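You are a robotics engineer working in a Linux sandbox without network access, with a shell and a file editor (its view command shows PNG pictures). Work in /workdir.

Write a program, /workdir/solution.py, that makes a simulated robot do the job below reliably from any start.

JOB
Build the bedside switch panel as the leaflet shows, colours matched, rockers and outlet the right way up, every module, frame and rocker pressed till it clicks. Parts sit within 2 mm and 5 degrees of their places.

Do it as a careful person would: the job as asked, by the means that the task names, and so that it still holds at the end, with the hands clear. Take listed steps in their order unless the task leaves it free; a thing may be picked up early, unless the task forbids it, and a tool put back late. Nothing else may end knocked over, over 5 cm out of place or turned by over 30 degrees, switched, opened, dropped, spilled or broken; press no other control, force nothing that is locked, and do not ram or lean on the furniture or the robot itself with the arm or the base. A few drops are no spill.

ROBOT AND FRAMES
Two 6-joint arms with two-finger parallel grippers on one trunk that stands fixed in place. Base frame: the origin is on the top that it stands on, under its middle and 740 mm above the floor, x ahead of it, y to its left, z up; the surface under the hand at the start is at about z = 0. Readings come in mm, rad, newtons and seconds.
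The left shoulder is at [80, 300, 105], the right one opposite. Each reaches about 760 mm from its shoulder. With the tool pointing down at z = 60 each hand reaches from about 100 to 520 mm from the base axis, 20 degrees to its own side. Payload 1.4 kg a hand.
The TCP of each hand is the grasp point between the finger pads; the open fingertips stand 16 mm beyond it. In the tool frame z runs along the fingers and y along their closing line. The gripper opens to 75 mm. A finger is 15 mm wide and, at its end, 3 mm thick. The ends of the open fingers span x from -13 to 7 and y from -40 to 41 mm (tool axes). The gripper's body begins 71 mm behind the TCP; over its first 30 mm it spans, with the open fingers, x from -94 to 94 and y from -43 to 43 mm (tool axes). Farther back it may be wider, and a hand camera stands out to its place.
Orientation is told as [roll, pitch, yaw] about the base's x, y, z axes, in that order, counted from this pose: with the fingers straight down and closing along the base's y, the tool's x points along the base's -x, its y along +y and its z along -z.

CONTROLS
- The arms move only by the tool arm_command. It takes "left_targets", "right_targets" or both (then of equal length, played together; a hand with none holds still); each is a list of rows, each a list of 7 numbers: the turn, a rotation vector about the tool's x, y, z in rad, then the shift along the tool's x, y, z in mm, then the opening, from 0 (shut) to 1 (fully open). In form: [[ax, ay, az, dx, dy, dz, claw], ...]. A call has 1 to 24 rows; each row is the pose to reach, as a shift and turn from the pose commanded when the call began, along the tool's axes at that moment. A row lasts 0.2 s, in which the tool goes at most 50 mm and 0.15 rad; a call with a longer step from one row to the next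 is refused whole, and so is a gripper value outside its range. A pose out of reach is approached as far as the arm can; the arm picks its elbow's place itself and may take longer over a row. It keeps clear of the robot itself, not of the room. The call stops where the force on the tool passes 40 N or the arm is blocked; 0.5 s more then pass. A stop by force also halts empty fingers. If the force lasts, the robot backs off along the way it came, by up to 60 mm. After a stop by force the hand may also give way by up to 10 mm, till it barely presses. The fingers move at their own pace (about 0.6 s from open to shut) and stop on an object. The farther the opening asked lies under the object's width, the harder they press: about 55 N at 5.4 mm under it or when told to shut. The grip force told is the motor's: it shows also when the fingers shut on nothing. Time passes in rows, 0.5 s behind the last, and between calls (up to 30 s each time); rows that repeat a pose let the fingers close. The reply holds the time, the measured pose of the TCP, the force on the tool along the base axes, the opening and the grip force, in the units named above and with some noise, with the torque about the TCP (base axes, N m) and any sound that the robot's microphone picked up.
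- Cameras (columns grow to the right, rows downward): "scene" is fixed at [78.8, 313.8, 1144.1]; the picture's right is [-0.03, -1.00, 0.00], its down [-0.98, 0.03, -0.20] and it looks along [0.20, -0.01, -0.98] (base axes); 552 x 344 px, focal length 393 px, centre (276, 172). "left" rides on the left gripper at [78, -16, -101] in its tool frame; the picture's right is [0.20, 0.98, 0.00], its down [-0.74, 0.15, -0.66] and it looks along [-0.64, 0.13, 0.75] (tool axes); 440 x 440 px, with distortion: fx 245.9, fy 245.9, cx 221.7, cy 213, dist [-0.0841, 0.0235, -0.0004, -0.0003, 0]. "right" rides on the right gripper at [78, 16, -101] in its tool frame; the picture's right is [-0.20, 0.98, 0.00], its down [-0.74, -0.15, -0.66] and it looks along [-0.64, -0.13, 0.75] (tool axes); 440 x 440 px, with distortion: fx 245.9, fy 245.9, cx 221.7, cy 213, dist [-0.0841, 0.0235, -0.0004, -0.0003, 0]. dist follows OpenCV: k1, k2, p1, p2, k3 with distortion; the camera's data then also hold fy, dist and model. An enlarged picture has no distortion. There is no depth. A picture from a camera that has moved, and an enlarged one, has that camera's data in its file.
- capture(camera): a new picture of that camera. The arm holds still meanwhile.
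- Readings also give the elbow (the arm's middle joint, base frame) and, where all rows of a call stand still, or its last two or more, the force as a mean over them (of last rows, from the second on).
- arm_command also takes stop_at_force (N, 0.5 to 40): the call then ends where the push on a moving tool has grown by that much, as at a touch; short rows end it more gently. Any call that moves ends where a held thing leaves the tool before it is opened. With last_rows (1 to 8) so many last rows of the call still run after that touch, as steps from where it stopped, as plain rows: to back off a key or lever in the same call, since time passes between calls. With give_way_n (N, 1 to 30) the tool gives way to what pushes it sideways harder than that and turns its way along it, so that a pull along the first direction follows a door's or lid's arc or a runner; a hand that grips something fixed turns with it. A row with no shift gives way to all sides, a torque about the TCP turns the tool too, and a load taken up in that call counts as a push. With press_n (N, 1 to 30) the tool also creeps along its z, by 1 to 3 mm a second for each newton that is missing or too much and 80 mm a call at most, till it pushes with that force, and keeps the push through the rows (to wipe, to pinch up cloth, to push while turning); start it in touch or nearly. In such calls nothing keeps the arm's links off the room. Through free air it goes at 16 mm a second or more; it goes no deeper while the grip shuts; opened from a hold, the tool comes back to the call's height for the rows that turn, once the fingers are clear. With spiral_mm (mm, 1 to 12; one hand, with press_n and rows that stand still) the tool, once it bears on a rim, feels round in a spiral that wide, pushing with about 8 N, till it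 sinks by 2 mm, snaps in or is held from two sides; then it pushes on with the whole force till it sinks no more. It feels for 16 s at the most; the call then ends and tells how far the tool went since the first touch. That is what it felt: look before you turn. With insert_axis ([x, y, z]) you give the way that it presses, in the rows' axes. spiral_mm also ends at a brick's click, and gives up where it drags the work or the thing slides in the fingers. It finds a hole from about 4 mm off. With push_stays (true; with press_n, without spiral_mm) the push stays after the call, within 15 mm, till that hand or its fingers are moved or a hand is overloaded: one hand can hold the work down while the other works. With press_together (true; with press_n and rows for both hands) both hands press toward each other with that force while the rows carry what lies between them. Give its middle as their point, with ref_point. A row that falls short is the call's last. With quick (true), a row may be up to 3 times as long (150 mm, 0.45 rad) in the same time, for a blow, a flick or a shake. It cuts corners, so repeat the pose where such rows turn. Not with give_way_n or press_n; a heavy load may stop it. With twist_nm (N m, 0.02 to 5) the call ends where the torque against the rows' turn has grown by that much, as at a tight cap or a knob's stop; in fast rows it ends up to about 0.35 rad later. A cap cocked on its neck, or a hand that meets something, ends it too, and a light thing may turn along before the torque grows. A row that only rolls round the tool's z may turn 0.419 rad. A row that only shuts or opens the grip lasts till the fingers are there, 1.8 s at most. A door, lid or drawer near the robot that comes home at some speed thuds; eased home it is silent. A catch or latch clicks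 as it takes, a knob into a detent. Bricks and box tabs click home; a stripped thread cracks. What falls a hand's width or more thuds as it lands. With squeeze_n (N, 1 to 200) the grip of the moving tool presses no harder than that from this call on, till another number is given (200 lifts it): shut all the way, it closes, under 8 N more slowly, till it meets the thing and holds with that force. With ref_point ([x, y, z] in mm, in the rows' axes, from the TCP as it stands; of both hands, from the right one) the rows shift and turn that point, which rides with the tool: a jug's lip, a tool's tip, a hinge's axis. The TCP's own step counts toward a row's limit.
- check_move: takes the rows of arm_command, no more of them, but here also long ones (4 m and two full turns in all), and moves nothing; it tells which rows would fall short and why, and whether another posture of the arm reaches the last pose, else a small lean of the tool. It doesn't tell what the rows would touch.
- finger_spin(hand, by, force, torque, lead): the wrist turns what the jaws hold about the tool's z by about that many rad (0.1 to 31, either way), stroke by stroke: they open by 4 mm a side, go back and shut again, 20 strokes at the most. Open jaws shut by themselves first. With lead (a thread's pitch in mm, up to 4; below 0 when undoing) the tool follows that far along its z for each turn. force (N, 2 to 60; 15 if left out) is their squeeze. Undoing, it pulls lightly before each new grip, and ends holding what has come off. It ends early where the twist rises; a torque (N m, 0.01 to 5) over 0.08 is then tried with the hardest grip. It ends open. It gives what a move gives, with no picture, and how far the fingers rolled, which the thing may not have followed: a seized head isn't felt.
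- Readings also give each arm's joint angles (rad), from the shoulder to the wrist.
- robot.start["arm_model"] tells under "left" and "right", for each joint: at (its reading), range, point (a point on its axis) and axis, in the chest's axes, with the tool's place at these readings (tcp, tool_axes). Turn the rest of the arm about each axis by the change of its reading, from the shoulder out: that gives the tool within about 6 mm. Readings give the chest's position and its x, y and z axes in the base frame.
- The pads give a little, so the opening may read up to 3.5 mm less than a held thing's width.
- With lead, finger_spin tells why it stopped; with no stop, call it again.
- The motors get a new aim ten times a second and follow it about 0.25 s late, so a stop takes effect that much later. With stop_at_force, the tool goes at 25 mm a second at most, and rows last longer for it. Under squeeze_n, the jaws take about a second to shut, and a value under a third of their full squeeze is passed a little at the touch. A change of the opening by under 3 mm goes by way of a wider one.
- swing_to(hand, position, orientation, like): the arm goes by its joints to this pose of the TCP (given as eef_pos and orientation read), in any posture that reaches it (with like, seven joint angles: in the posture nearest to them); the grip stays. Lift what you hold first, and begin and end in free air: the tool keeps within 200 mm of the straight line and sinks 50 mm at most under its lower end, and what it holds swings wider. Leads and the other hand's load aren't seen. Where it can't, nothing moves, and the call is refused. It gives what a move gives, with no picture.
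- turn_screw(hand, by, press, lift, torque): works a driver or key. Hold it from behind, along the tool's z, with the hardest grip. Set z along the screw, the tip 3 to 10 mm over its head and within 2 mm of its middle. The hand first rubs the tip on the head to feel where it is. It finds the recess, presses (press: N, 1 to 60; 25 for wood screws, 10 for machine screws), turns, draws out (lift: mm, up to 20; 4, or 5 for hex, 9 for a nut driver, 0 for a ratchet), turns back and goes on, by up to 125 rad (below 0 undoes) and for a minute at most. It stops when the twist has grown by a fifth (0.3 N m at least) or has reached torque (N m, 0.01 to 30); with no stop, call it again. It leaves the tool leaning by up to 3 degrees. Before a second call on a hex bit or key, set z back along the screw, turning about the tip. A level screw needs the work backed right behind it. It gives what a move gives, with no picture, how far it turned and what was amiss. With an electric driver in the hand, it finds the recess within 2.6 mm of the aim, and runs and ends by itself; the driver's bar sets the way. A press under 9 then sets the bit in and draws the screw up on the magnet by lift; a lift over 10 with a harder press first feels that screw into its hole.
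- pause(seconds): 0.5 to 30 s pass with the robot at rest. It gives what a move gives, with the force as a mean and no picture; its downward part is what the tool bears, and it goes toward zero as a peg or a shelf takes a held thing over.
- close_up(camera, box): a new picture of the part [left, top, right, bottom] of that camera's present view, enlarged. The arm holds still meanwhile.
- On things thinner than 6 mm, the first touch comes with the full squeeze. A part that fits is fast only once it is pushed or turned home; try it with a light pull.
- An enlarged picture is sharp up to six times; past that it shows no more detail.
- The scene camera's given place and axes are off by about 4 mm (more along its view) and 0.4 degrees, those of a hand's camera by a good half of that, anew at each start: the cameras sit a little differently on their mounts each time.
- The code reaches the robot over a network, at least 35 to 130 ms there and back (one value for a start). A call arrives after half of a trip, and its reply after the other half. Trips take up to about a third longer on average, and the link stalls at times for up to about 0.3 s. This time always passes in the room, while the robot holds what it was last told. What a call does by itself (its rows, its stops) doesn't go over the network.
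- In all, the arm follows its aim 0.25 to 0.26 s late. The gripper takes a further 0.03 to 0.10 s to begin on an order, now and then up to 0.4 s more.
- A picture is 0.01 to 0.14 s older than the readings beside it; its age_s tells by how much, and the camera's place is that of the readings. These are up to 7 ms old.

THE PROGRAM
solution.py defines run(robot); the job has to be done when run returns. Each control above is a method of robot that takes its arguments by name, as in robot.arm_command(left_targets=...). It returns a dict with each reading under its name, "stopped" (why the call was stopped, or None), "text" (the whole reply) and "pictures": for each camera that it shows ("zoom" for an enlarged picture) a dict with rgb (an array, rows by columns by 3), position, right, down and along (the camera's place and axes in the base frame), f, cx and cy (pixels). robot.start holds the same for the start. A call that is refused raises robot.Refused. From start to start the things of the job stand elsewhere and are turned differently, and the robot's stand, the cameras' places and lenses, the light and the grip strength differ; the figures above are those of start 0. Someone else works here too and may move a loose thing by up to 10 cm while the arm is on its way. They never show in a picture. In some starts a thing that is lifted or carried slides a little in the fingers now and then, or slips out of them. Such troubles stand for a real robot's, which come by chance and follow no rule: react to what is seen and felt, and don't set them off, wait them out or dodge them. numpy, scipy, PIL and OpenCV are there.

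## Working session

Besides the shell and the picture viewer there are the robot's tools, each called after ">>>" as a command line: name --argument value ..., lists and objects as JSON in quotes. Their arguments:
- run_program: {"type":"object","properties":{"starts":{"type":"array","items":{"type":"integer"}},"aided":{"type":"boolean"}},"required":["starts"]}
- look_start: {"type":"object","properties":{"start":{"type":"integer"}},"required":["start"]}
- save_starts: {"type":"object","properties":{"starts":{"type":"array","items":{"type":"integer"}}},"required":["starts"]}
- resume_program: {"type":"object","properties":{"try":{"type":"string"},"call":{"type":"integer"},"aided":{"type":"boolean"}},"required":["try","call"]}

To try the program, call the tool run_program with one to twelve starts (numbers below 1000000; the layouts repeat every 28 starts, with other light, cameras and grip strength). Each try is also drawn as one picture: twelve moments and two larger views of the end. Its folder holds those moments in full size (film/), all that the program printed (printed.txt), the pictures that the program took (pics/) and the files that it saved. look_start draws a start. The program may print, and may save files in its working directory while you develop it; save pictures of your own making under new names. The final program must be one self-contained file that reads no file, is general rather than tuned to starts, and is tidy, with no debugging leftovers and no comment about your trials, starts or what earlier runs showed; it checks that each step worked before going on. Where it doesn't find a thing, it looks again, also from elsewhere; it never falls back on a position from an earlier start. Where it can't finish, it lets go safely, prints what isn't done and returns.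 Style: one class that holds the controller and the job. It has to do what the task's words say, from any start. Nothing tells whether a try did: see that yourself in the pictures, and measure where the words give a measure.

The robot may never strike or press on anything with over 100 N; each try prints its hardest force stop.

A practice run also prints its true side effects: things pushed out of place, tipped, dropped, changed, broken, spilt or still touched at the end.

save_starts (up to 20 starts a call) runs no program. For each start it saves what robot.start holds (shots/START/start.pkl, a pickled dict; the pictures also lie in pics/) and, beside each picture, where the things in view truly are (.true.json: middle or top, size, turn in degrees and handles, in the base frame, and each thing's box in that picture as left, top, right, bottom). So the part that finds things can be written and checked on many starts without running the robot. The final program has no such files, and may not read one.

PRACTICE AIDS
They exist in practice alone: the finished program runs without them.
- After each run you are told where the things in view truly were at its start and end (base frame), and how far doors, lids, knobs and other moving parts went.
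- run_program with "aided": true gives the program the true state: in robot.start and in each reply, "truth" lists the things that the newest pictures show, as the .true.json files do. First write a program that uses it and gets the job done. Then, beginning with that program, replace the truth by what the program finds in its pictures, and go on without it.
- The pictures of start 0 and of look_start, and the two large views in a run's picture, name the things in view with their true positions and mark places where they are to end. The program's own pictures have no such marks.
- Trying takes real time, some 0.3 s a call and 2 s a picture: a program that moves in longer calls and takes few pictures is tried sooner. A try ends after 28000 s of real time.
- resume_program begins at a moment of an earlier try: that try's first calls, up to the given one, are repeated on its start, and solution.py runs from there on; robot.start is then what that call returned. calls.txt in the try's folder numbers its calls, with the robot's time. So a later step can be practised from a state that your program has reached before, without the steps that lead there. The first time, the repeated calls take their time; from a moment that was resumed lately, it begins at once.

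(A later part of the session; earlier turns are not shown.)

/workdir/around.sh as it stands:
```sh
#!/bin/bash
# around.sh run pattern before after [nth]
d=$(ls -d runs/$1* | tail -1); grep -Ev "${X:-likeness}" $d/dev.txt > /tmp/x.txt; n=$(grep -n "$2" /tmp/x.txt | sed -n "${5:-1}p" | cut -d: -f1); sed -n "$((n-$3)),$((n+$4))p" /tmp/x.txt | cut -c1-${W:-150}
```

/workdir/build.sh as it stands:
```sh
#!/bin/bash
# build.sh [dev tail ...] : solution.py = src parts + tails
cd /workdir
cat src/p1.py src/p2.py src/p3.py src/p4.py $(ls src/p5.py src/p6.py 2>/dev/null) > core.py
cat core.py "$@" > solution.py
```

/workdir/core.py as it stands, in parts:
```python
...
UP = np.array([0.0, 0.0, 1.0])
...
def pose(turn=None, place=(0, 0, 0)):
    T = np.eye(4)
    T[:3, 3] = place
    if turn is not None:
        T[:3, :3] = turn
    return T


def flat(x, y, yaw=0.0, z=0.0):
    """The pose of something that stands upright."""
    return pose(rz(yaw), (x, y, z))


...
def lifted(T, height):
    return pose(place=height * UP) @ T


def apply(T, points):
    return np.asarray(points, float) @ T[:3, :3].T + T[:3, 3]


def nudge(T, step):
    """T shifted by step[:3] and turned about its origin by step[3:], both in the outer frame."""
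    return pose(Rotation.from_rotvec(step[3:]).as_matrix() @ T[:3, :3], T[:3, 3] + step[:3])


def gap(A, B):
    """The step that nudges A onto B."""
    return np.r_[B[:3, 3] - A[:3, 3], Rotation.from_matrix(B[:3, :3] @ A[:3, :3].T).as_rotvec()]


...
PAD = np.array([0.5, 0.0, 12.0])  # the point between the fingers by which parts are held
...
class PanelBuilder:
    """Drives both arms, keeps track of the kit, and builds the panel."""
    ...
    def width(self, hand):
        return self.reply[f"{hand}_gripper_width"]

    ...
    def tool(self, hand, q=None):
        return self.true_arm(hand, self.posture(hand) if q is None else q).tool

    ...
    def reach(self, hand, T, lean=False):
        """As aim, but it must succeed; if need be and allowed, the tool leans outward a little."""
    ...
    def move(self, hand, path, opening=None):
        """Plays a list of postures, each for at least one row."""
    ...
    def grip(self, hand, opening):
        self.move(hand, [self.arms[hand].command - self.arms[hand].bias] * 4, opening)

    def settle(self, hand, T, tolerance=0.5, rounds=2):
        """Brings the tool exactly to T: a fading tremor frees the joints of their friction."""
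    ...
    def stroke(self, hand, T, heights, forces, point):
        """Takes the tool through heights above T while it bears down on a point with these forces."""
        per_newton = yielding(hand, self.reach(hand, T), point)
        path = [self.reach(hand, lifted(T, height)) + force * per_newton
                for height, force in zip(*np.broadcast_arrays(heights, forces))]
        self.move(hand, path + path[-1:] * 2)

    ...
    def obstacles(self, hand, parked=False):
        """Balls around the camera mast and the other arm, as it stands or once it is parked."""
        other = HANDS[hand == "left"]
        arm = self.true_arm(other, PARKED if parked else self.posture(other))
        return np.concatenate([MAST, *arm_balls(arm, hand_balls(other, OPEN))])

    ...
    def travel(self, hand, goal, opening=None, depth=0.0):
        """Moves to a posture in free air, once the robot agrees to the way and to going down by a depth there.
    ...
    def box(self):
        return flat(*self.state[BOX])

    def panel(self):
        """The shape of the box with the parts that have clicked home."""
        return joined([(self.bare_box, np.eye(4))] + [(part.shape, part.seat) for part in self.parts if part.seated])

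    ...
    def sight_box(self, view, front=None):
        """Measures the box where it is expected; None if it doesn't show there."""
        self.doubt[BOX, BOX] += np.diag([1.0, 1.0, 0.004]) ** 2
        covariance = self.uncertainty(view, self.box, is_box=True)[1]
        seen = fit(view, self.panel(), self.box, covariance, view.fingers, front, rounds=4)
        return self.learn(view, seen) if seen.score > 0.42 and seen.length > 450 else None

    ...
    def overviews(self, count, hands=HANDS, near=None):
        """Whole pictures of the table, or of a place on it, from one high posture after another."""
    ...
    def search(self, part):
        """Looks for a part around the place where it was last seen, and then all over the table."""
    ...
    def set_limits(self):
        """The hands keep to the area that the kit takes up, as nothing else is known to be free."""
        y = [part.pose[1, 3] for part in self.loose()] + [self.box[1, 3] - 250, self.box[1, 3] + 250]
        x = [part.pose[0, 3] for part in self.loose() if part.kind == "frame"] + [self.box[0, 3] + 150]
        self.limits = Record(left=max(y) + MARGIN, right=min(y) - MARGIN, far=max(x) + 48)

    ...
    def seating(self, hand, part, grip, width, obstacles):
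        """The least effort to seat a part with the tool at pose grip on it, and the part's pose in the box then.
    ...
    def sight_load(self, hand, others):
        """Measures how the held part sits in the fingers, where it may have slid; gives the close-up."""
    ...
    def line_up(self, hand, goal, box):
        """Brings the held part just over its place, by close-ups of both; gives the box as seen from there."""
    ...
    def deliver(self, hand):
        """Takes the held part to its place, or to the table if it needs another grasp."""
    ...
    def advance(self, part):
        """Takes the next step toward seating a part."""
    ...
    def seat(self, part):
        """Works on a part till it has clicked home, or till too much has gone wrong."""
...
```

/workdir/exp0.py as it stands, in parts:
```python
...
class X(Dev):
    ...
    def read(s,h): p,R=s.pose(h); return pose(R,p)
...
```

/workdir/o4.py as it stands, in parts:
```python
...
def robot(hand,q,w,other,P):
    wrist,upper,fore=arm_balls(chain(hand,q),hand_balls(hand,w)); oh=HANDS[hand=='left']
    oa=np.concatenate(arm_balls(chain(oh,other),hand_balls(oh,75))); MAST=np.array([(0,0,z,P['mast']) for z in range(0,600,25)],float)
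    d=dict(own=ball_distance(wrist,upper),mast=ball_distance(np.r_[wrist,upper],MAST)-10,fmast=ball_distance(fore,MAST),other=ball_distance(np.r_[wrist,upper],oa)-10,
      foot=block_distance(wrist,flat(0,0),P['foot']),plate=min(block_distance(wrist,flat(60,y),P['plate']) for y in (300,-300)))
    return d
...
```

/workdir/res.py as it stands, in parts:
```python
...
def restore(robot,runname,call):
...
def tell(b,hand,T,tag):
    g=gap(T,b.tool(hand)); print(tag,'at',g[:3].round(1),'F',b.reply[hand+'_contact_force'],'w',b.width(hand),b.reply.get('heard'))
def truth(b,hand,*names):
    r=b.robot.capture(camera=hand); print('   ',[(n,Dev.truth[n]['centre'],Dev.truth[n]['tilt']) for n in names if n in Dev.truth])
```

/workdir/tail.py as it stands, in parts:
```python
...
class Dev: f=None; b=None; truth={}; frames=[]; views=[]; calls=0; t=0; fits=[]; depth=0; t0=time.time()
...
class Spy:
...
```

```bash
cd /workdir; X='likeness|fit v|look v|held off|approach' W=160 ./around.sh 027_start74 "'pop'" 22 22;  X='likeness|fit v|look v|held off|approach' W=160 ./around.sh 026_start58 "'pop'" 6 10; X='likeness|fit v|look v|held off|approach' W=160 ./around.sh 025_start43 "'pop'" 6 12
```

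```text
 143   341   recognise yellow module 1.77 (147 620 2 116deg up 1.00) err -1.2 0.5 -0.3deg foot 0 tilt 0
 143   341   note yellow module 1.77 (146 621 0 116deg up 1.00) err -2.3 1.9 -0.3deg foot 0 tilt 0
 144   346   settled miss [ 0.6 -0.5 -0.1] [ 0.2 -0.1 -0.1]
 145   349   stroke to h 0.0 F 0.8: at [-0.2 -1.3 -0.8] [-0.1 -0.  -0. ] force [0.5, -0.7, -0.1] w 64.3
 146   350   grip 0 -> 43.4
 146   350   lose yellow module [146.81 619.53  19.56]
 147   352   stroke to h 24.0 F 0.0: at [-0.1 -1.3 20.1] [-0.2  0.1 -0.2] force [0.3, 0.3, 0.3] w 43.4
 148   352 deliver left
 148   352   insert left (-32 0 28)
 150   358     travelled left [ 0.02 -0.19  0.44 -0.25  0.4   1.57] [281. 326. 116.]
 151   358     box (280 301 0 -89deg up 1.00) err 1.1 -0.7 -0.5deg foot 0 tilt 0 errs [ 0.2 -0.2 -0.2  0.6 -0.8 -0.8  0.1  0.3] [ 2. -0. -3.]
 151   358     line_up left (-32 0 28) (279 301 -0)
 153   369       settled miss [ 0.1  0.3 -0.9] [-0.   0.  -0.1]
 156   380       settled miss [-0.9  0.6 -0.3] [0.1 0.  0. ]
 159   392       settled miss [-0.3  0.4 -0.4] [-0.1 -0.  -0. ]
 161   397     stroke to h 14.5 F 3.0: at [-0.1 -0.8 15.4] [-0.2 -0.3 -0.1] force [-0.6, 0.2, 4.1] w 43.4
 162   400     ! arm_command {'stopped': 'stopped in row 12 (left hand): the force on the tool passed its limit at 40 N (the readings are from after the stop); 
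 162   400     raised RuntimeError('left arm: stopped in row 12 (left hand): the force on the tool passed its limit at 40 N (the readings are from after the sto
 162   400   raised RuntimeError('left arm: stopped in row 12 (left hand): the force on the tool passed its limit at 40 N (the readings are from after the stop)
 162   400 deliver left
 162   400   insert left (-32 0 28)
 162   400     resync left
 165   404     ! arm_command {'heard': 'pop'}
 165   404     travelled left [ 0.02 -0.19  0.45 -0.26  0.41  1.57] [280. 327. 116.]
 166   404     box (279 301 0 -89deg up 1.00) err 1.2 -0.9 -0.2deg foot 0 tilt 0 errs [ 0.1 -0.3 -0.2  0.6 -0.7 -0.7  0.1  0.3] [ 2. -0. -3.]
 166   404     line_up left (-32 0 28) (278 300 -0)
 168   416       settled miss [-0.4 -0.3  0.5] [-0. -0. -0.]
 170   422     stroke to h 14.5 F 3.0: at [ 0.3 -0.1 15.4] [ 0.1 -0.1  0.1] force [0.7, -0.4, 3.9] w 43.4
 171   425     ! arm_command {'heard': 'snap'}
 171   425     stroke to h 0.0 F 24.0: at [-0.8 -1.3 -2.2] [-0.3  0.7  0.1] force [-1.1, 0.8, 21.6] w 43.4
 172   427     stroke to h 0.0 F 1.0: at [0.3 0.6 1.2] [ 0.1 -0.1  0.3] force [-2.4, 0.0, 1.2] w 43.4
 173   429     grip 51.9 -> 51.4
 174   430     stroke to h 18.0 F 0.0: at [ 0.2  0.1 16.3] [-0.   0.2  0.1] force [0.2, -0.6, -0.9] w 51.4
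 174   430 press green module 22
 177   434     travelled left [ 0.65  0.01  0.38 -0.39  0.01  0.95] [277. 420.  92.]
 179   440   settled miss [-0.4 -0.1 -0.7] [ 0.1 -0.  -0.1]
 180   444   stroke to h 0.0 F 22.0: at [-1.3  3.1 -1.3] [0.5 0.6 0.1] force [0.6, 0.0, 20.9] w 30.6
 181   446   stroke to h 16.0 F 0.0: at [-0.6  0.5 14.5] [-0.1  0.4 -0.1] force [0.1, 0.7, -0.4] w 30.6
 181   446 press blue module 22
 184   448     travelled left [ 0.43 -0.11  0.49 -0.38  0.01  1.16] [279. 357.  93.]
 186   454   settled miss [ 0.3 -0.  -0.3] [-0.   0.2 -0. ]
 187   458   stroke to h 0.0 F 22.0: at [-2.4  1.9 -1. ] [ 0.8  0.7 -0.1] force [-0.2, 0.2, 20.9] w 30.3
 188   460   stroke to h 16.0 F 0.0: at [-0.1  0.8 14.2] [-0.1  0.2  0. ] force [-0.1, -0.5, 0.2] w 30.6
 188   460 take grey module
 188   460   way left z [ 0.  0. -1.] y [ 1. -0.  0.] at [-0. -0. 42.] open 65 effort 0.0 rest 0.0
 207   483       settled miss [ 0.3 -0.2  0. ] [-0.1 -0.  -0.1]
 210   494       settled miss [ 0.7 -0.2  0.5] [-0.1 -0.1  0.1]
 212   500       settled miss [-0.4  0.2 -0.2] [0.  0.1 0.1]
 214   504     stroke to h 18.0 F 3.0: at [ 0.2  0.6 16.9] [0.1 0.1 0.3] force [1.3, -0.7, 0.1] w 43.9
 215   508     ! arm_command {'heard': 'snap'}
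 215   508     stroke to h 0.0 F 24.0: at [-3.7  1.5 -4.8] [0.6 1.3 0. ] force [1.4, -3.3, 21.5] w 43.9
 216   510     ! arm_command {'heard': 'pop'}
 216   510     stroke to h 0.0 F 1.0: at [ 0.9 -0.5  0.7] [ 0.  -0.2  0.1] force [0.0, -0.2, 0.3] w 43.9
 217   511     grip 52.4 -> 52.8
 218   513     stroke to h 18.0 F 0.0: at [ 1.3 -0.2 17. ] [-0.  -0.2 -0.1] force [-0.6, -0.3, 0.2] w 52.8
 218   513 press outlet 22
 220   519   settled miss [ 0.7 -0.2  0.4] [ 0.  -0.2 -0.1]
 221   522   ! arm_command {'heard': 'snap'}
 221   522   stroke to h 0.0 F 22.0: at [-2.2  2.2 -2.9] [0.6 0.8 0.1] force [-0.4, -0.5, 19.5] w 30.8
 222   524   stroke to h 16.0 F 0.0: at [ 0.6  0.5 14.5] [0.2 0.1 0. ] force [0.5, 0.4, -0.4] w 30.8
 222   524 take frame 1
 222   524   way left z [ 0.  0. -1.] y [-1.  0.  0.] at [-32.   1.  22.] open 39 effort 0.0 rest 0.0
 401   927     box (274 314 0 -97deg up 1.00) err -1.3 -0.5 0.9deg foot 0 tilt 0 errs [-0.3 -0.4  0.1 -3.8  1.4  0.7  0.   0.3] [-16.  -2.  -0.]
 401   927     line_up left (-43 0 52) (273 314 -0)
 403   940       settled miss [ 0.1  0.5 -0.1] [-0.1 -0.2 -0.1]
 406   951       settled miss [ 0.3  0.2 -0.3] [-0.   0.4  0. ]
 408   957     ! arm_command {'heard': 'snap'}
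 408   957     stroke to h 2.0 F 3.0: at [-0.2  0.   0.7] [-0.1  0.5 -0.1] force [-1.0, 0.9, 0.5] w 17.7
 409   959     ! arm_command {'heard': 'pop'}
 409   959     grip 26.2 -> 25.8
 410   960     stroke to h 18.0 F 0.0: at [-0.   0.5 16.9] [ 0.   0.2 -0.2] force [-0.8, -0.2, -0.4] w 25.8
 410   960 press frame 2 22
 412   967   settled miss [ 0.6  1.4 -0. ] [0.2 0.  0.1]
 413   970   ! arm_command {'heard': 'snap'}
 413   970   stroke to h 0.0 F 22.0: at [ 0.5 -1.9 -2.2] [-0.8  0.1  0. ] force [-1.0, 0.7, 19.7] w 62.5
 414   972   stroke to h 16.0 F 0.0: at [ 1.1  0.4 15.3] [-0.  -0.2  0.2] force [-1.0, 0.3, -1.0] w 62.5
 414   972 RESULT frame 2 True
 414   972 take frame 3
 414   972   way left z [ 0.  0. -1.] y [-1.  0.  0.] at [32.  1. 22.] open 39 effort 0.0 rest 0.0
 415   972   ! check_move {'left hand would fall short': 'row 20, 21, 22, 23, 24 (row 20: joint 6 at its end (1 is at the shoulder); short by 5.0 mm and 2.566 r
 418   982   travelled left [ 0.03  0.54 -0.12 -0.36 -0.02  1.56] [450. 267.  49.]
```

```bash
cd /workdir && cat > a.py <<'E'
import re,glob,pickle,numpy as np
for f in sorted(glob.glob('runs/02[3-7]*/dev.txt')):
    L=open(f).read().split('\n'); name=None; step=None
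    for i,l in enumerate(L):
        m=re.search(r' take (.*)',l)
        if m: name=m[1]
        if ' insert ' in l: step='in'; hand=l.split()[3]
        if re.search(r'\d press ',l): step='pr'
        if 'F 3.0: at' in l: ins=re.search(r'at (\[.*?\] \[.*?\]) force (\[.*?\])',l)
        m=re.search(r"'heard': '(snap.*?)'",l)
        if m and name=='grey rocker':
            call=int(l.split()[0]); V=pickle.load(open(f[:-7]+'views.pkl','rb')); after=[v for v in V if v['call']>call] or V[-1:]
            v=after[0]; t=v['truth']; box=t['box']; y=box['yaw']
            c=np.array(t['grey module']['centre']); fr=min(v['frames'],key=lambda q:np.linalg.norm(np.array(q['centre'])-c))
            w=lambda a,m:int((a-y+m/2)%m-m/2)
            s=re.search(r'at (\[.*?\] \[.*?\]) force (\[.*?\])',L[i+1])
            print(f[5:-8],step,'POP' if 'pop' in m[1] else '   ',hand[0],'yaw m%2d f%2d r%2d'%(w(t['grey module']['yaw'],180),w(fr['yaw'],90),w(t['grey rocker']['yaw'],360)),'x%d'%box['centre'][0],'|',ins[1],ins[2].split()[-1],'|',s[1] if step=='pr' else '')
            break
E
python3 a.py
```

```text
023_start35 pr     l yaw m-1 f 0 r 0 x279 | [0.4 1.  0.9] [ 0.2  0.1 -0.2] 3.0] | [-2.1 -0.7 -2.1] [-0.1  1.  -0.2]
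023_start36 pr     r yaw m 0 f 0 r 0 x286 | [-0.1  0.   0. ] [0.1 0.1 0. ] 3.5] | [-1.2  1.1 -4.2] [-0.1  0.6 -0.2]
023_start37 pr POP l yaw m 0 f 1 r 0 x282 | [0.2 0.2 1.7] [-0.2 -0.3 -0. ] 3.6] | [-0.7 -2.  -2.4] [-0.7  0.6  0.1]
023_start38 pr     r yaw m 0 f 0 r 0 x269 | [0.  0.3 2.5] [ 0.3 -0.2 -0.1] 3.3] | [-0.1 -0.2 -3.2] [-0.9 -0.4  0. ]
023_start39 pr     l yaw m 0 f 0 r 0 x294 | [-0.7 -0.7  2.8] [ 0.1 -0.3 -0.1] 5.3] | [ 4.2 -0.4 -1.1] [ 0.  -0.8  0.1]
023_start50 pr POP r yaw m 0 f 0 r 0 x290 | [0.1 0.6 0. ] [0.1 0.  0. ] 4.6] | [-0.8  1.5 -3.3] [-0.   0.6 -0.1]
023_start54 in     r yaw m 0 f 0 r 0 x275 | [ 0.8 -0.1 -1.7] [-0.2  0.1 -0. ] 1.0] | 
025_start40 pr POP r yaw m 0 f 0 r 0 x297 | [ 0.8  0.4 -0.3] [ 0.  -0.   0.1] 3.2] | [ 0.7 -0.9 -3.3] [-0.8 -0.1  0. ]
025_start41 pr     l yaw m 0 f 0 r 0 x285 | [-0.6  0.6  1.7] [-0.1  0.  -0.2] 2.8] | [-0.3  2.3 -4.2] [ 0.8  0.2 -0.2]
025_start42 pr     r yaw m 0 f 0 r 1 x301 | [-0.3  0.3  0.4] [0.2 0.1 0. ] 1.8] | [-1.8  1.4 -3.8] [0.2 0.8 0. ]
025_start43 pr     l yaw m 0 f 0 r 0 x275 | [ 1.7 -0.2  2. ] [-0.2 -0.5  0.1] 4.8] | [ 3.3 -1.1  0.2] [ 0.2 -1.1 -0. ]
025_start45 pr     r yaw m 0 f 0 r 0 x247 | [ 0.9 -0.6 -1.6] [-0.2 -0.2  0. ] 2.5] | [ 0.9 -1.4 -2.2] [-0.8 -0.2  0.3]
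025_start47 pr POP r yaw m-1 f 0 r 0 x297 | [-1.   1.3 -0.2] [ 0.3 -0.2  0.1] 2.4] | [-2.2  1.5 -4.5] [ 0.2  0.6 -0.2]
025_start48 pr     r yaw m 0 f 0 r 0 x270 | [-0.5 -0.7  2.7] [ 0.2 -0.1  0.2] 4.9] | [-0.9 -0.6 -5. ] [-0.7  0.5  0.1]
025_start49 pr     l yaw m 0 f 0 r 0 x259 | [ 0.1 -0.4  3.5] [-0.  -0.3  0.2] 6.6] | [-1.2 -1.3 -1.7] [-0.6  0.5  0.5]
025_start54 pr     r yaw m 0 f 0 r 1 x275 | [ 1.  -0.6 -0.5] [-0.  -0.1 -0.2] 4.7] | [-0.8 -2.  -3.4] [-0.7 -0.   0.1]
026_start56 pr     l yaw m 0 f 0 r 0 x250 | [-0.2 -0.4 -0.5] [-0.2  0.1  0.2] 2.1] | [-4.1 -2.7 -3.1] [-1.1  1.2 -0. ]
026_start57 pr     l yaw m 0 f 1 r 0 x264 | [-0.3  0.1  0.1] [ 0.   0.1 -0. ] 2.5] | [-2.3 -2.6 -2.1] [-0.9  0.9  0.1]
026_start58 pr     l yaw m 0 f-1 r-1 x314 | [ 0.7 -0.2 -1. ] [-0.  -0.2  0.1] 0.5] | [ 2.1  0.8 -2. ] [ 0.4 -0.1  0.1]
026_start59 pr     l yaw m 0 f 0 r-1 x252 | [1.  0.9 3.3] [ 0.3 -0.1  0.1] 6.7] | [-0.9 -1.4 -2.8] [-0.5  0.7  0.1]
026_start60 pr POP l yaw m 0 f 0 r 0 x287 | [ 0.1 -0.1  0.3] [-0.  -0.   0.1] 2.9] | [-1.8 -3.  -2.5] [-0.9  0.7  0.3]
026_start62 pr     r yaw m 0 f 0 r 1 x223 | [-0.6 -0.8  1.9] [-0.4  0.   0.2] 5.4] | [-0.8 -2.  -3.6] [-1.2 -0.1  0.1]
026_start63 pr     l yaw m-1 f 0 r 0 x279 | [0.2 0.4 0.9] [ 0.3 -0.3  0. ] 2.8] | [-2.1  0.1 -2.7] [ 0.3  0.4 -0.1]
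026_start64 pr     r yaw m-1 f 0 r 0 x286 | [-0.6  0.1  0.6] [-0.1  0.   0. ] 4.0] | [-1.3  1.6 -2.5] [ 0.   0.5 -0. ]
026_start65 pr POP l yaw m 0 f 0 r 0 x282 | [0.1 0.2 0.3] [ 0.  -0.1 -0. ] 3.5] | [-1.1 -2.5 -2.1] [-0.9  0.5  0.1]
026_start66 in POP r yaw m 0 f 0 r 0 x269 | [ 0.9 -0.5  1. ] [-0.2  0.4  0.1] 1.4] | 
027_start68 in POP r yaw m 0 f 0 r 0 x297 | [-0.3 -0.3 -0.4] [-0.1  0.2  0.1] 4.5] | 
027_start69 in POP l yaw m 0 f 1 r 0 x285 | [-0.3  1.4  2.2] [ 0.7 -0.1 -0.1] 6.3] | 
027_start71 pr     l yaw m 0 f 1 r 0 x275 | [ 1.4 -0.5  3.5] [-0.1 -0.6 -0. ] 5.8] | [ 3.4 -0.7  0.6] [ 0.1 -0.5  0.1]
027_start72 pr POP l yaw m 1 f 0 r 0 x284 | [-0.6  0.2  1. ] [-0.1 -0.  -0.2] 2.3] | [-1.2 -2.6 -2. ] [-0.8  0.6 -0.1]
027_start73 in POP r yaw m 0 f 0 r 0 x247 | [-0.6 -0.1 -0.2] [-0.3  0.2  0. ] 2.5] | 
027_start74 pr     l yaw m 0 f 0 r 0 x278 | [1.3 0.  3.5] [-0.2 -0.2 -0.1] 5.7] | [ 1.9  0.3 -0.7] [ 0.1 -0.3 -0. ]
027_start75 in POP r yaw m 0 f-1 r 0 x297 | [-1.2 -4.2  1.7] [-0.4  0.6  0.1] 10.3] | 
027_start76 pr     r yaw m 0 f 0 r 0 x270 | [-0.4 -0.4  0.7] [-0.1 -0.1  0.2] 2.8] | [-1.5 -3.  -3.1] [-1.   0.8  0.1]
027_start77 in POP l yaw m 0 f 0 r-1 x259 | [-0.3 -0.9 -0.5] [-0.1 -0.1 -0.2] 2.9] | 
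027_start78 in POP r yaw m 0 f 0 r 0 x290 | [-0.6 -0.5 -0.1] [-0.2  0.2  0.1] 2.2] | 
027_start79 in POP l yaw m 0 f 0 r 1 x296 | [-0.6 -0.3  2.5] [-0.6  0.1  0.2] 7.5] | 
```

```bash
cd /workdir && cat > x4.py <<'E'
def run(robot):
    b,v=restore(robot,'027_start78',609); h='right'
    T=lifted(b.tool(h),-19.3); c=T[:3,3]-10*UP
    b.arms[h].opening=52
    b.settle(h,lifted(T,14),tolerance=1)
    b.stroke(h,T,np.linspace(12,0,7),0.8,c); tell(b,h,T,'down')
    b.grip(h,0); tell(b,h,T,'grip')
    b.stroke(h,T,np.linspace(1,7,4),0,c); tell(b,h,T,'lift'); truth(b,h,'grey module','grey rocker')
    pad=apply(lifted(T,7),PAD)
    def turned(r): return pose(place=pad)@nudge(pose(),np.r_[0,0,0,r])@pose(place=-pad)@lifted(T,7)
    done=False
    for name,axis,angles in (('twist',UP,(0.05,0.08,0.11,0.14)),('tiltx',T[:3,0],(0.08,0.14,0.2,0.26))):
        for a in angles:
            b.move(h,[b.reach(h,turned(a*axis))]*3); tell(b,h,T,'%s %.2f'%(name,a)); print('     turn',np.degrees(gap(T,b.tool(h))[3:]).round(1),b.reply[h+'_wrist_torque'])
            if 'pop' in b.sounds: done=True; break
        truth(b,h,'grey module','grey rocker','box')
        b.move(h,[b.reach(h,turned(0*axis))]*3); tell(b,h,T,'back')
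        if done: break
    b.stroke(h,T,np.linspace(8,20,4),0,c); tell(b,h,T,'lift'); truth(b,h,'grey module','grey rocker'); print([(f['centre'],f['yaw']) for f in Dev.frames])
E
./build.sh tail.py res.py x4.py
```

```text
(no output)
```

>>> resume_program --try "027_start78" --call 609 --aided true

```text
start 78: the program ran to its end; ended at 1523 s after 19 calls; force stops 0; side effects: rocker main is still touched; picture: runs/030_start78/film.png
truly, at the start (base frame, mm): switch box middle [290.0, 10.0, 26.0], turned -90.0 degrees; red switch module middle [139.0, 186.0, 18.0], turned -176.0 degrees; do-not-disturb rocker middle [305.0, -316.0, 5.0], turned 145.0 degrees; green switch module middle [574.0, 297.0, 18.0], turned 115.0 degrees; make-up-room rocker middle [271.0, -229.0, 5.0], turned 165.0 degrees; blue switch module middle [353.0, 253.0, 18.0], turned -94.0 degrees; bed lamp rocker middle [234.0, -338.0, 5.0], turned 145.0 degrees; yellow switch module middle [145.0, 326.0, 18.0], turned -55.0 degrees; desk lamp rocker middle [383.0, -221.0, 5.0], turned 4.0 degrees; grey switch module middle [397.0, 164.0, 18.0], turned -94.0 degrees; master rocker middle [446.0, -281.0, 5.0], turned 143.0 degrees; outlet module middle [468.0, 386.0, 18.0], turned 152.0 degrees; cover frame middle [481.0, 198.0, 6.0], turned -93.0 degrees; cover frame middle [458.0, 64.0, 6.0], turned 113.0 degrees; cover frame middle [423.0, -59.0, 6.0], turned -93.0 degrees; cover frame middle [457.0, -168.0, 6.0], turned -96.0 degrees
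truly, at the end (base frame, mm): switch box middle [290.0, 10.0, 26.0], turned -90.0 degrees; do-not-disturb rocker middle [290.0, 150.0, 65.0], turned -90.0 degrees; make-up-room rocker middle [290.0, 127.0, 65.0], turned -89.0 degrees; bed lamp rocker middle [290.0, 64.0, 65.0], turned -90.0 degrees; desk lamp rocker middle [290.0, 41.0, 65.0], turned -90.0 degrees; grey switch module middle [289.0, -33.0, 65.0], turned -90.0 degrees; master rocker middle [289.0, -33.0, 84.0], turned -90.0 degrees; outlet module middle [289.0, -119.0, 46.0], turned -90.0 degrees; cover frame middle [290.0, 139.0, 58.0], turned 88.0 degrees; cover frame middle [290.0, 53.0, 58.0], turned -1.0 degrees; cover frame middle [289.0, -33.0, 58.0], turned -90.0 degrees; cover frame middle [289.0, -119.0, 58.0], turned -180.0 degrees; leaflet middle [645.0, 25.0, 133.0], turned -91.0 degrees; drip grid middle [322.0, -423.0, 13.0], turned 0.0 degrees
down at [-0.2  0.2 -0.1] F [-0.4, -1.1, 0.4] w 51.5 None
grip at [-0.5  0.1  0.1] F [1.2, 0.5, 2.2] w 43.4 None
lift at [-0.  -0.2  5.3] F [-0.6, -0.1, -0.4] w 43.4 None
    [('grey module', [290.0, -33.0, 51.0], 0), ('grey rocker', [290.0, -33.0, 70.0], 0)]
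twist 0.05 at [-0.4  0.2  5.5] F [1.0, -1.4, -1.9] w 43.4 None
     turn [-0.   0.1  1.6] [-0.02, -0.03, -0.21]
twist 0.08 at [-0.5  0.1  5.5] F [1.8, 2.2, 0.1] w 43.4 None
     turn [ 0.3 -0.   1.9] [-0.01, 0.02, -0.46]
twist 0.11 at [-0.6  0.2  5.5] F [0.8, 0.5, -0.7] w 43.4 None
     turn [0.3 0.  2.2] [-0.01, -0.03, -0.61]
twist 0.14 at [-0.6  0.1  5.5] F [1.1, 2.1, 0.5] w 43.4 None
     turn [0.3 0.1 2.5] [-0.04, 0.02, -0.86]
    [('grey module', [290.0, -33.0, 51.0], 0), ('grey rocker', [290.0, -34.0, 70.0], 0), ('box', [290.0, 10.0, 26.0], 0)]
back at [ 0.2 -0.2  6.9] F [1.7, 1.5, 0.8] w 43.4 None
tiltx 0.08 at [-2.5 -0.   4. ] F [0.8, 1.6, -0.1] w 43.4 pop
     turn [-0.1 -3.7  0.1] [0.02, 0.14, 0.02]
    [('grey module', [289.0, -34.0, 50.0], 3), ('grey rocker', [288.0, -34.0, 69.0], 3), ('box', [290.0, 10.0, 26.0], 0)]
back at [-0.1 -0.8  7. ] F [-2.8, -2.1, -2.3] w 43.4 None
lift at [ 0.3 -0.3 19.2] F [-0.8, 0.3, 0.3] w 43.4 None
    [('grey module', [289.0, -33.0, 65.0], 0), ('grey rocker', [289.0, -33.0, 84.0], 0)]
[([290.0, 139.0, 58.0], 88.0), ([290.0, 53.0, 58.0], -1.0), ([289.0, -33.0, 58.0], -90.0), ([289.0, -119.0, 58.0], -180.0)]
```

```bash
cd /workdir && cat > lab.py <<'E'

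# ---- snap laboratory
def quick_setup(robot,names):
    Dev.f=open('dev.txt','w'); b=PanelBuilder(Spy(robot))
    any(b.overviews(12))
    T0={t['name']:t for t in robot.start['truth']}; fr=[t for t in robot.start['truth'] if t['name']=='cover frame']
    for p in b.parts:
        t=(fr.pop() if fr else None) if p.kind=='frame' else Dev.truth.get(p.name)
        if t: p.pose=flat(*t['centre'][:2],np.radians(t['yaw']))
    b.set_limits()
    P={p.name:p for p in b.parts}
    for n in names: b.seat(P[n])
    return b,P
def heard(b):
    s=''.join(x[0].upper() for x in b.sounds); b.sounds=[]; return s
def zs(b,h,*names):
    b.robot.close_up(camera=h,box=[120,150,320,350]); return [Dev.truth[n]['centre'][2] for n in names]
def fetch(b,part):
    """Brings the part lined up over its place; gives hand, T, centre."""
    for _ in range(12):
        arm=b.arms[b.active]
        try:
            if not arm.load: b.advance(part); continue
            h=b.active; effort,goal=b.seating(h,part,inv(arm.held),round(arm.width),b.obstacles(h))
            if effort>5: b.deliver(h); continue
            b.travel(h,b.reach(h,lifted(b.box@goal@inv(arm.held),part.entry+16),lean=True))
            view=b.sight_load(h,[(b.panel(),b.box)]); box=b.sight_box(view,(part.shape,view.tool@arm.held))
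            box=b.line_up(h,goal,box)
            return h,box@goal@inv(arm.held),(box@goal)[:3,3]
        except RuntimeError as e: print('trouble',e)
def drop_in(b,h,T,c,h0,width):
    b.stroke(h,T,np.r_[np.arange(8,h0,-1.1),h0],0.3,c); z=gap(T,b.tool(h))[2]
    b.grip(h,width+8.5); b.stroke(h,T,[6,12,18],0,c)
    return z
E
cat > x5.py <<'E'
def run(robot):
    b,P=quick_setup(robot,['grey module','frame 3']); part=P['grey rocker']
    h,T,c=fetch(b,part); arm=b.arms[h]; w=arm.width; arm.load=None; heard(b)
    top=lifted(T,4.1)
    for trial in range(4):
        z=drop_in(b,h,T,c,2.5,w); print('trial',trial,'call',Dev.calls,'let go at %.1f'%z,heard(b),zs(b,h,'grey module','grey rocker'))
        b.move(h,[b.reach(h,lifted(top,14))],22); b.settle(h,lifted(top,10),tolerance=2)
        b.stroke(h,top,np.linspace(8,2,6),0,c); s=''
        for F in (0.5,2,3,4,5,6,7,8,10,12,15,20):
            b.stroke(h,top,1,F,c); s=heard(b); print('   F',F,'z %.1f'%gap(top,b.tool(h))[2],b.reply[h+'_contact_force'][2],s)
            if s: break
        b.stroke(h,top,0,[14,22],c); b.stroke(h,top,[0,0,0,8,14],[11,4,0,0,0],c); s+=heard(b); print('  pressed',s,zs(b,h,'grey module','grey rocker'))
        b.move(h,[b.reach(h,lifted(T,16))],w+9); b.settle(h,lifted(T,12),tolerance=1); b.stroke(h,T,np.linspace(10,0,7),0.8,c); b.grip(h,0)
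        print('  gripped',b.width(h),heard(b))
        if 'P' not in s:
            for F in (2,4,6,8,10,13,16,20,25):
                b.stroke(h,T,0,-F,c); s2=heard(b); print('   pull',F,'z %.1f'%gap(T,b.tool(h))[2],b.reply[h+'_contact_force'][2],s2)
                if s2 or gap(T,b.tool(h))[2]>8: break
        b.stroke(h,T,[14,14],0,c); zz=zs(b,h,'grey module','grey rocker'); print('  lifted',heard(b),zz,'call',Dev.calls)
        if zz[0]>50:
            pad=c+(14-14)*UP; axis=b.box[:3,1]
            for a in (0.1,0.15,0.2,0.25,0.3):
                b.move(h,[b.reach(h,pose(place=pad-12*UP)@nudge(pose(),np.r_[0,0,0,a*axis])@pose(place=12*UP-pad)@lifted(T,14))]*3); s=heard(b)
                print('   tilt',a,np.degrees(gap(T,b.tool(h))[3:]).round(1),b.reply[h+'_wrist_torque'],b.reply[h+'_contact_force'],s)
                if s: break
            b.stroke(h,T,[14,14,18],0,c); print('  after',heard(b),zs(b,h,'grey module','grey rocker')); return
        b.settle(h,lifted(T,9))
E
./build.sh tail.py lab.py x5.py
```

```text
(no output)
```

>>> run_program --starts '[78,72,77]' --aided true

```text
start 78: the program crashed; ended at 379 s after 139 calls; force stops 0; side effects: rocker main is still touched; picture: runs/031_start78/film.png
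truly, at the start (base frame, mm): switch box middle [290.0, 10.0, 26.0], turned -90.0 degrees; red switch module middle [139.0, 186.0, 18.0], turned -176.0 degrees; do-not-disturb rocker middle [305.0, -316.0, 5.0], turned 145.0 degrees; green switch module middle [574.0, 297.0, 18.0], turned 115.0 degrees; make-up-room rocker middle [271.0, -229.0, 5.0], turned 165.0 degrees; blue switch module middle [353.0, 253.0, 18.0], turned -94.0 degrees; bed lamp rocker middle [234.0, -338.0, 5.0], turned 145.0 degrees; yellow switch module middle [145.0, 326.0, 18.0], turned -55.0 degrees; desk lamp rocker middle [383.0, -221.0, 5.0], turned 4.0 degrees; grey switch module middle [397.0, 164.0, 18.0], turned -94.0 degrees; master rocker middle [446.0, -281.0, 5.0], turned 143.0 degrees; outlet module middle [468.0, 386.0, 18.0], turned 152.0 degrees; cover frame middle [481.0, 198.0, 6.0], turned -93.0 degrees; cover frame middle [458.0, 64.0, 6.0], turned 113.0 degrees; cover frame middle [423.0, -59.0, 6.0], turned -93.0 degrees; cover frame middle [457.0, -168.0, 6.0], turned -96.0 degrees
truly, at the end (base frame, mm): switch box middle [291.0, 10.0, 26.0], turned -91.0 degrees; red switch module middle [139.0, 186.0, 18.0], turned -176.0 degrees; do-not-disturb rocker middle [305.0, -316.0, 5.0], turned 145.0 degrees; green switch module middle [574.0, 297.0, 18.0], turned 115.0 degrees; make-up-room rocker middle [271.0, -229.0, 5.0], turned 165.0 degrees; blue switch module middle [353.0, 253.0, 18.0], turned -94.0 degrees; bed lamp rocker middle [234.0, -338.0, 5.0], turned 145.0 degrees; yellow switch module middle [145.0, 326.0, 18.0], turned -55.0 degrees; desk lamp rocker middle [383.0, -221.0, 5.0], turned 4.0 degrees; grey switch module middle [290.0, -33.0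, 47.0], turned -91.0 degrees; master rocker middle [290.0, -33.0, 67.0], turned -91.0 degrees; outlet module middle [468.0, 386.0, 18.0], turned 152.0 degrees; cover frame middle [290.0, -33.0, 58.0], turned -91.0 degrees; cover frame middle [458.0, 64.0, 6.0], turned 113.0 degrees; cover frame middle [423.0, -59.0, 6.0], turned -93.0 degrees; cover frame middle [457.0, -168.0, 6.0], turned -96.0 degrees
frame 3: the fingers missed it
frame 3: it doesn't show in the hand
trial 0 call 135 let go at 4.3  [47.0, 67.0]
Traceback (most recent call last):
  File "solution.py", line 1774, in run
    b.stroke(h,top,1,F,c); s=heard(b); print('   F',F,'z %.1f'%gap(top,b.tool(h))[2],b.reply[h+'_contact_force'][2],s)
    ~~~~~~~~^^^^^^^^^^^^^
  File "solution.py", line 1695, in g
    try: r=f(self,*a,**k)
           ~^^^^^^^^^^^^^
  File "solution.py", line 894, in stroke
    for height, force in zip(*np.broadcast_arrays(heights, forces))]
                         ~~~^^^^^^^^^^^^^^^^^^^^^^^^^^^^^^^^^^^^^^^
TypeError: iteration over a 0-d array

start 72: the program crashed; ended at 449 s after 169 calls; force stops 0; side effects: rocker main is still touched; frame is still touched; picture: runs/031_start72/film.png
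truly, at the start (base frame, mm): switch box middle [284.0, 303.0, 26.0], turned -87.0 degrees; red switch module middle [174.0, 541.0, 18.0], turned 35.0 degrees; do-not-disturb rocker middle [310.0, -56.0, 5.0], turned 13.0 degrees; green switch module middle [506.0, 638.0, 18.0], turned -31.0 degrees; make-up-room rocker middle [260.0, 65.0, 5.0], turned 91.0 degrees; blue switch module middle [432.0, 585.0, 18.0], turned -85.0 degrees; bed lamp rocker middle [161.0, -13.0, 5.0], turned -162.0 degrees; yellow switch module middle [281.0, 643.0, 18.0], turned -2.0 degrees; desk lamp rocker middle [358.0, 76.0, 5.0], turned -105.0 degrees; grey switch module middle [331.0, 571.0, 18.0], turned 119.0 degrees; master rocker middle [446.0, 22.0, 5.0], turned -71.0 degrees; outlet module middle [363.0, 665.0, 18.0], turned 7.0 degrees; cover frame middle [445.0, 488.0, 6.0], turned -92.0 degrees; cover frame middle [457.0, 356.0, 6.0], turned -96.0 degrees; cover frame middle [459.0, 237.0, 6.0], turned -80.0 degrees; cover frame middle [472.0, 127.0, 6.0], turned -178.0 degrees
truly, at the end (base frame, mm): switch box middle [287.0, 303.0, 26.0], turned -87.0 degrees; red switch module middle [174.0, 541.0, 18.0], turned 35.0 degrees; do-not-disturb rocker middle [310.0, -56.0, 5.0], turned 13.0 degrees; green switch module middle [506.0, 638.0, 18.0], turned -31.0 degrees; make-up-room rocker middle [260.0, 65.0, 5.0], turned 91.0 degrees; blue switch module middle [432.0, 585.0, 18.0], turned -85.0 degrees; bed lamp rocker middle [161.0, -13.0, 5.0], turned -162.0 degrees; yellow switch module middle [281.0, 643.0, 18.0], turned -2.0 degrees; desk lamp rocker middle [358.0, 76.0, 5.0], turned -105.0 degrees; grey switch module middle [289.0, 260.0, 47.0], turned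 -87.0 degrees; master rocker middle [290.0, 259.0, 76.0], turned -86.0 degrees; outlet module middle [363.0, 665.0, 18.0], turned 7.0 degrees; cover frame middle [289.0, 260.0, 58.0], turned -86.0 degrees; cover frame middle [457.0, 356.0, 6.0], turned -96.0 degrees; cover frame middle [289.0, 260.0, 70.0], turned 94.0 degrees; cover frame middle [470.0, 100.0, 6.0], turned 173.0 degrees
frame 3: left arm: stopped in row 3 (left hand): the held thing left the tool; the commanded pose is now the measured one
frame 3: left arm: stopped in row 5 (left hand): the held thing left the tool; the commanded pose is now the measured one
trial 0 call 165 let go at 11.0  [47.0, 77.0]
Traceback (most recent call last):
  File "solution.py", line 1774, in run
    b.stroke(h,top,1,F,c); s=heard(b); print('   F',F,'z %.1f'%gap(top,b.tool(h))[2],b.reply[h+'_contact_force'][2],s)
    ~~~~~~~~^^^^^^^^^^^^^
  File "solution.py", line 1695, in g
    try: r=f(self,*a,**k)
           ~^^^^^^^^^^^^^
  File "solution.py", line 894, in stroke
    for height, force in zip(*np.broadcast_arrays(heights, forces))]
                         ~~~^^^^^^^^^^^^^^^^^^^^^^^^^^^^^^^^^^^^^^^
TypeError: iteration over a 0-d array

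start 77: the program crashed; ended at 575 s after 214 calls; force stops 0; side effects: rocker main is still touched; picture: runs/031_start77/film.png
truly, at the start (base frame, mm): switch box middle [259.0, 312.0, 26.0], turned -82.0 degrees; red switch module middle [105.0, 504.0, 18.0], turned 65.0 degrees; do-not-disturb rocker middle [382.0, -18.0, 5.0], turned -117.0 degrees; green switch module middle [393.0, 686.0, 18.0], turned -172.0 degrees; make-up-room rocker middle [161.0, 80.0, 5.0], turned 75.0 degrees; blue switch module middle [422.0, 590.0, 18.0], turned 78.0 degrees; bed lamp rocker middle [251.0, -36.0, 5.0], turned 59.0 degrees; yellow switch module middle [177.0, 571.0, 18.0], turned -134.0 degrees; desk lamp rocker middle [277.0, 74.0, 5.0], turned -51.0 degrees; grey switch module middle [337.0, 555.0, 18.0], turned -90.0 degrees; master rocker middle [467.0, 17.0, 5.0], turned -55.0 degrees; outlet module middle [270.0, 579.0, 18.0], turned -113.0 degrees; cover frame middle [435.0, 488.0, 6.0], turned 145.0 degrees; cover frame middle [449.0, 367.0, 6.0], turned -96.0 degrees; cover frame middle [464.0, 256.0, 6.0], turned -83.0 degrees; cover frame middle [475.0, 133.0, 6.0], turned -91.0 degrees
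truly, at the end (base frame, mm): switch box middle [260.0, 312.0, 26.0], turned -82.0 degrees; red switch module middle [105.0, 504.0, 18.0], turned 65.0 degrees; do-not-disturb rocker middle [382.0, -18.0, 5.0], turned -117.0 degrees; green switch module middle [393.0, 686.0, 18.0], turned -172.0 degrees; make-up-room rocker middle [161.0, 80.0, 5.0], turned 75.0 degrees; blue switch module middle [422.0, 590.0, 18.0], turned 78.0 degrees; bed lamp rocker middle [251.0, -36.0, 5.0], turned 59.0 degrees; yellow switch module middle [177.0, 571.0, 18.0], turned -134.0 degrees; desk lamp rocker middle [277.0, 74.0, 5.0], turned -51.0 degrees; grey switch module middle [265.0, 270.0, 47.0], turned -83.0 degrees; master rocker middle [265.0, 270.0, 67.0], turned -84.0 degrees; outlet module middle [270.0, 579.0, 18.0], turned -113.0 degrees; cover frame middle [265.0, 270.0, 58.0], turned -85.0 degrees; cover frame middle [449.0, 367.0, 6.0], turned -96.0 degrees; cover frame middle [464.0, 256.0, 6.0], turned -83.0 degrees; cover frame middle [475.0, 133.0, 6.0], turned -91.0 degrees
frame 3: the fingers missed it
frame 3: left arm: stopped in row 6 (left hand): the held thing left the tool; the commanded pose is now the measured one
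frame 3: the fingers missed it
frame 3: the fingers missed it
frame 3: the fingers missed it
frame 3: the fingers met something
frame 3: left arm: stopped in row 5 (left hand): the held thing left the tool; the commanded pose is now the measured one
frame 3: the fingers missed it
frame 3: the fingers missed it
frame 3: the fingers met something
trial 0 call 210 let go at 4.1  [47.0, 67.0]
Traceback (most recent call last):
  File "solution.py", line 1774, in run
    b.stroke(h,top,1,F,c); s=heard(b); print('   F',F,'z %.1f'%gap(top,b.tool(h))[2],b.reply[h+'_contact_force'][2],s)
    ~~~~~~~~^^^^^^^^^^^^^
  File "solution.py", line 1695, in g
    try: r=f(self,*a,**k)
           ~^^^^^^^^^^^^^
  File "solution.py", line 894, in stroke
    for height, force in zip(*np.broadcast_arrays(heights, forces))]
                         ~~~^^^^^^^^^^^^^^^^^^^^^^^^^^^^^^^^^^^^^^^
TypeError: iteration over a 0-d array
```

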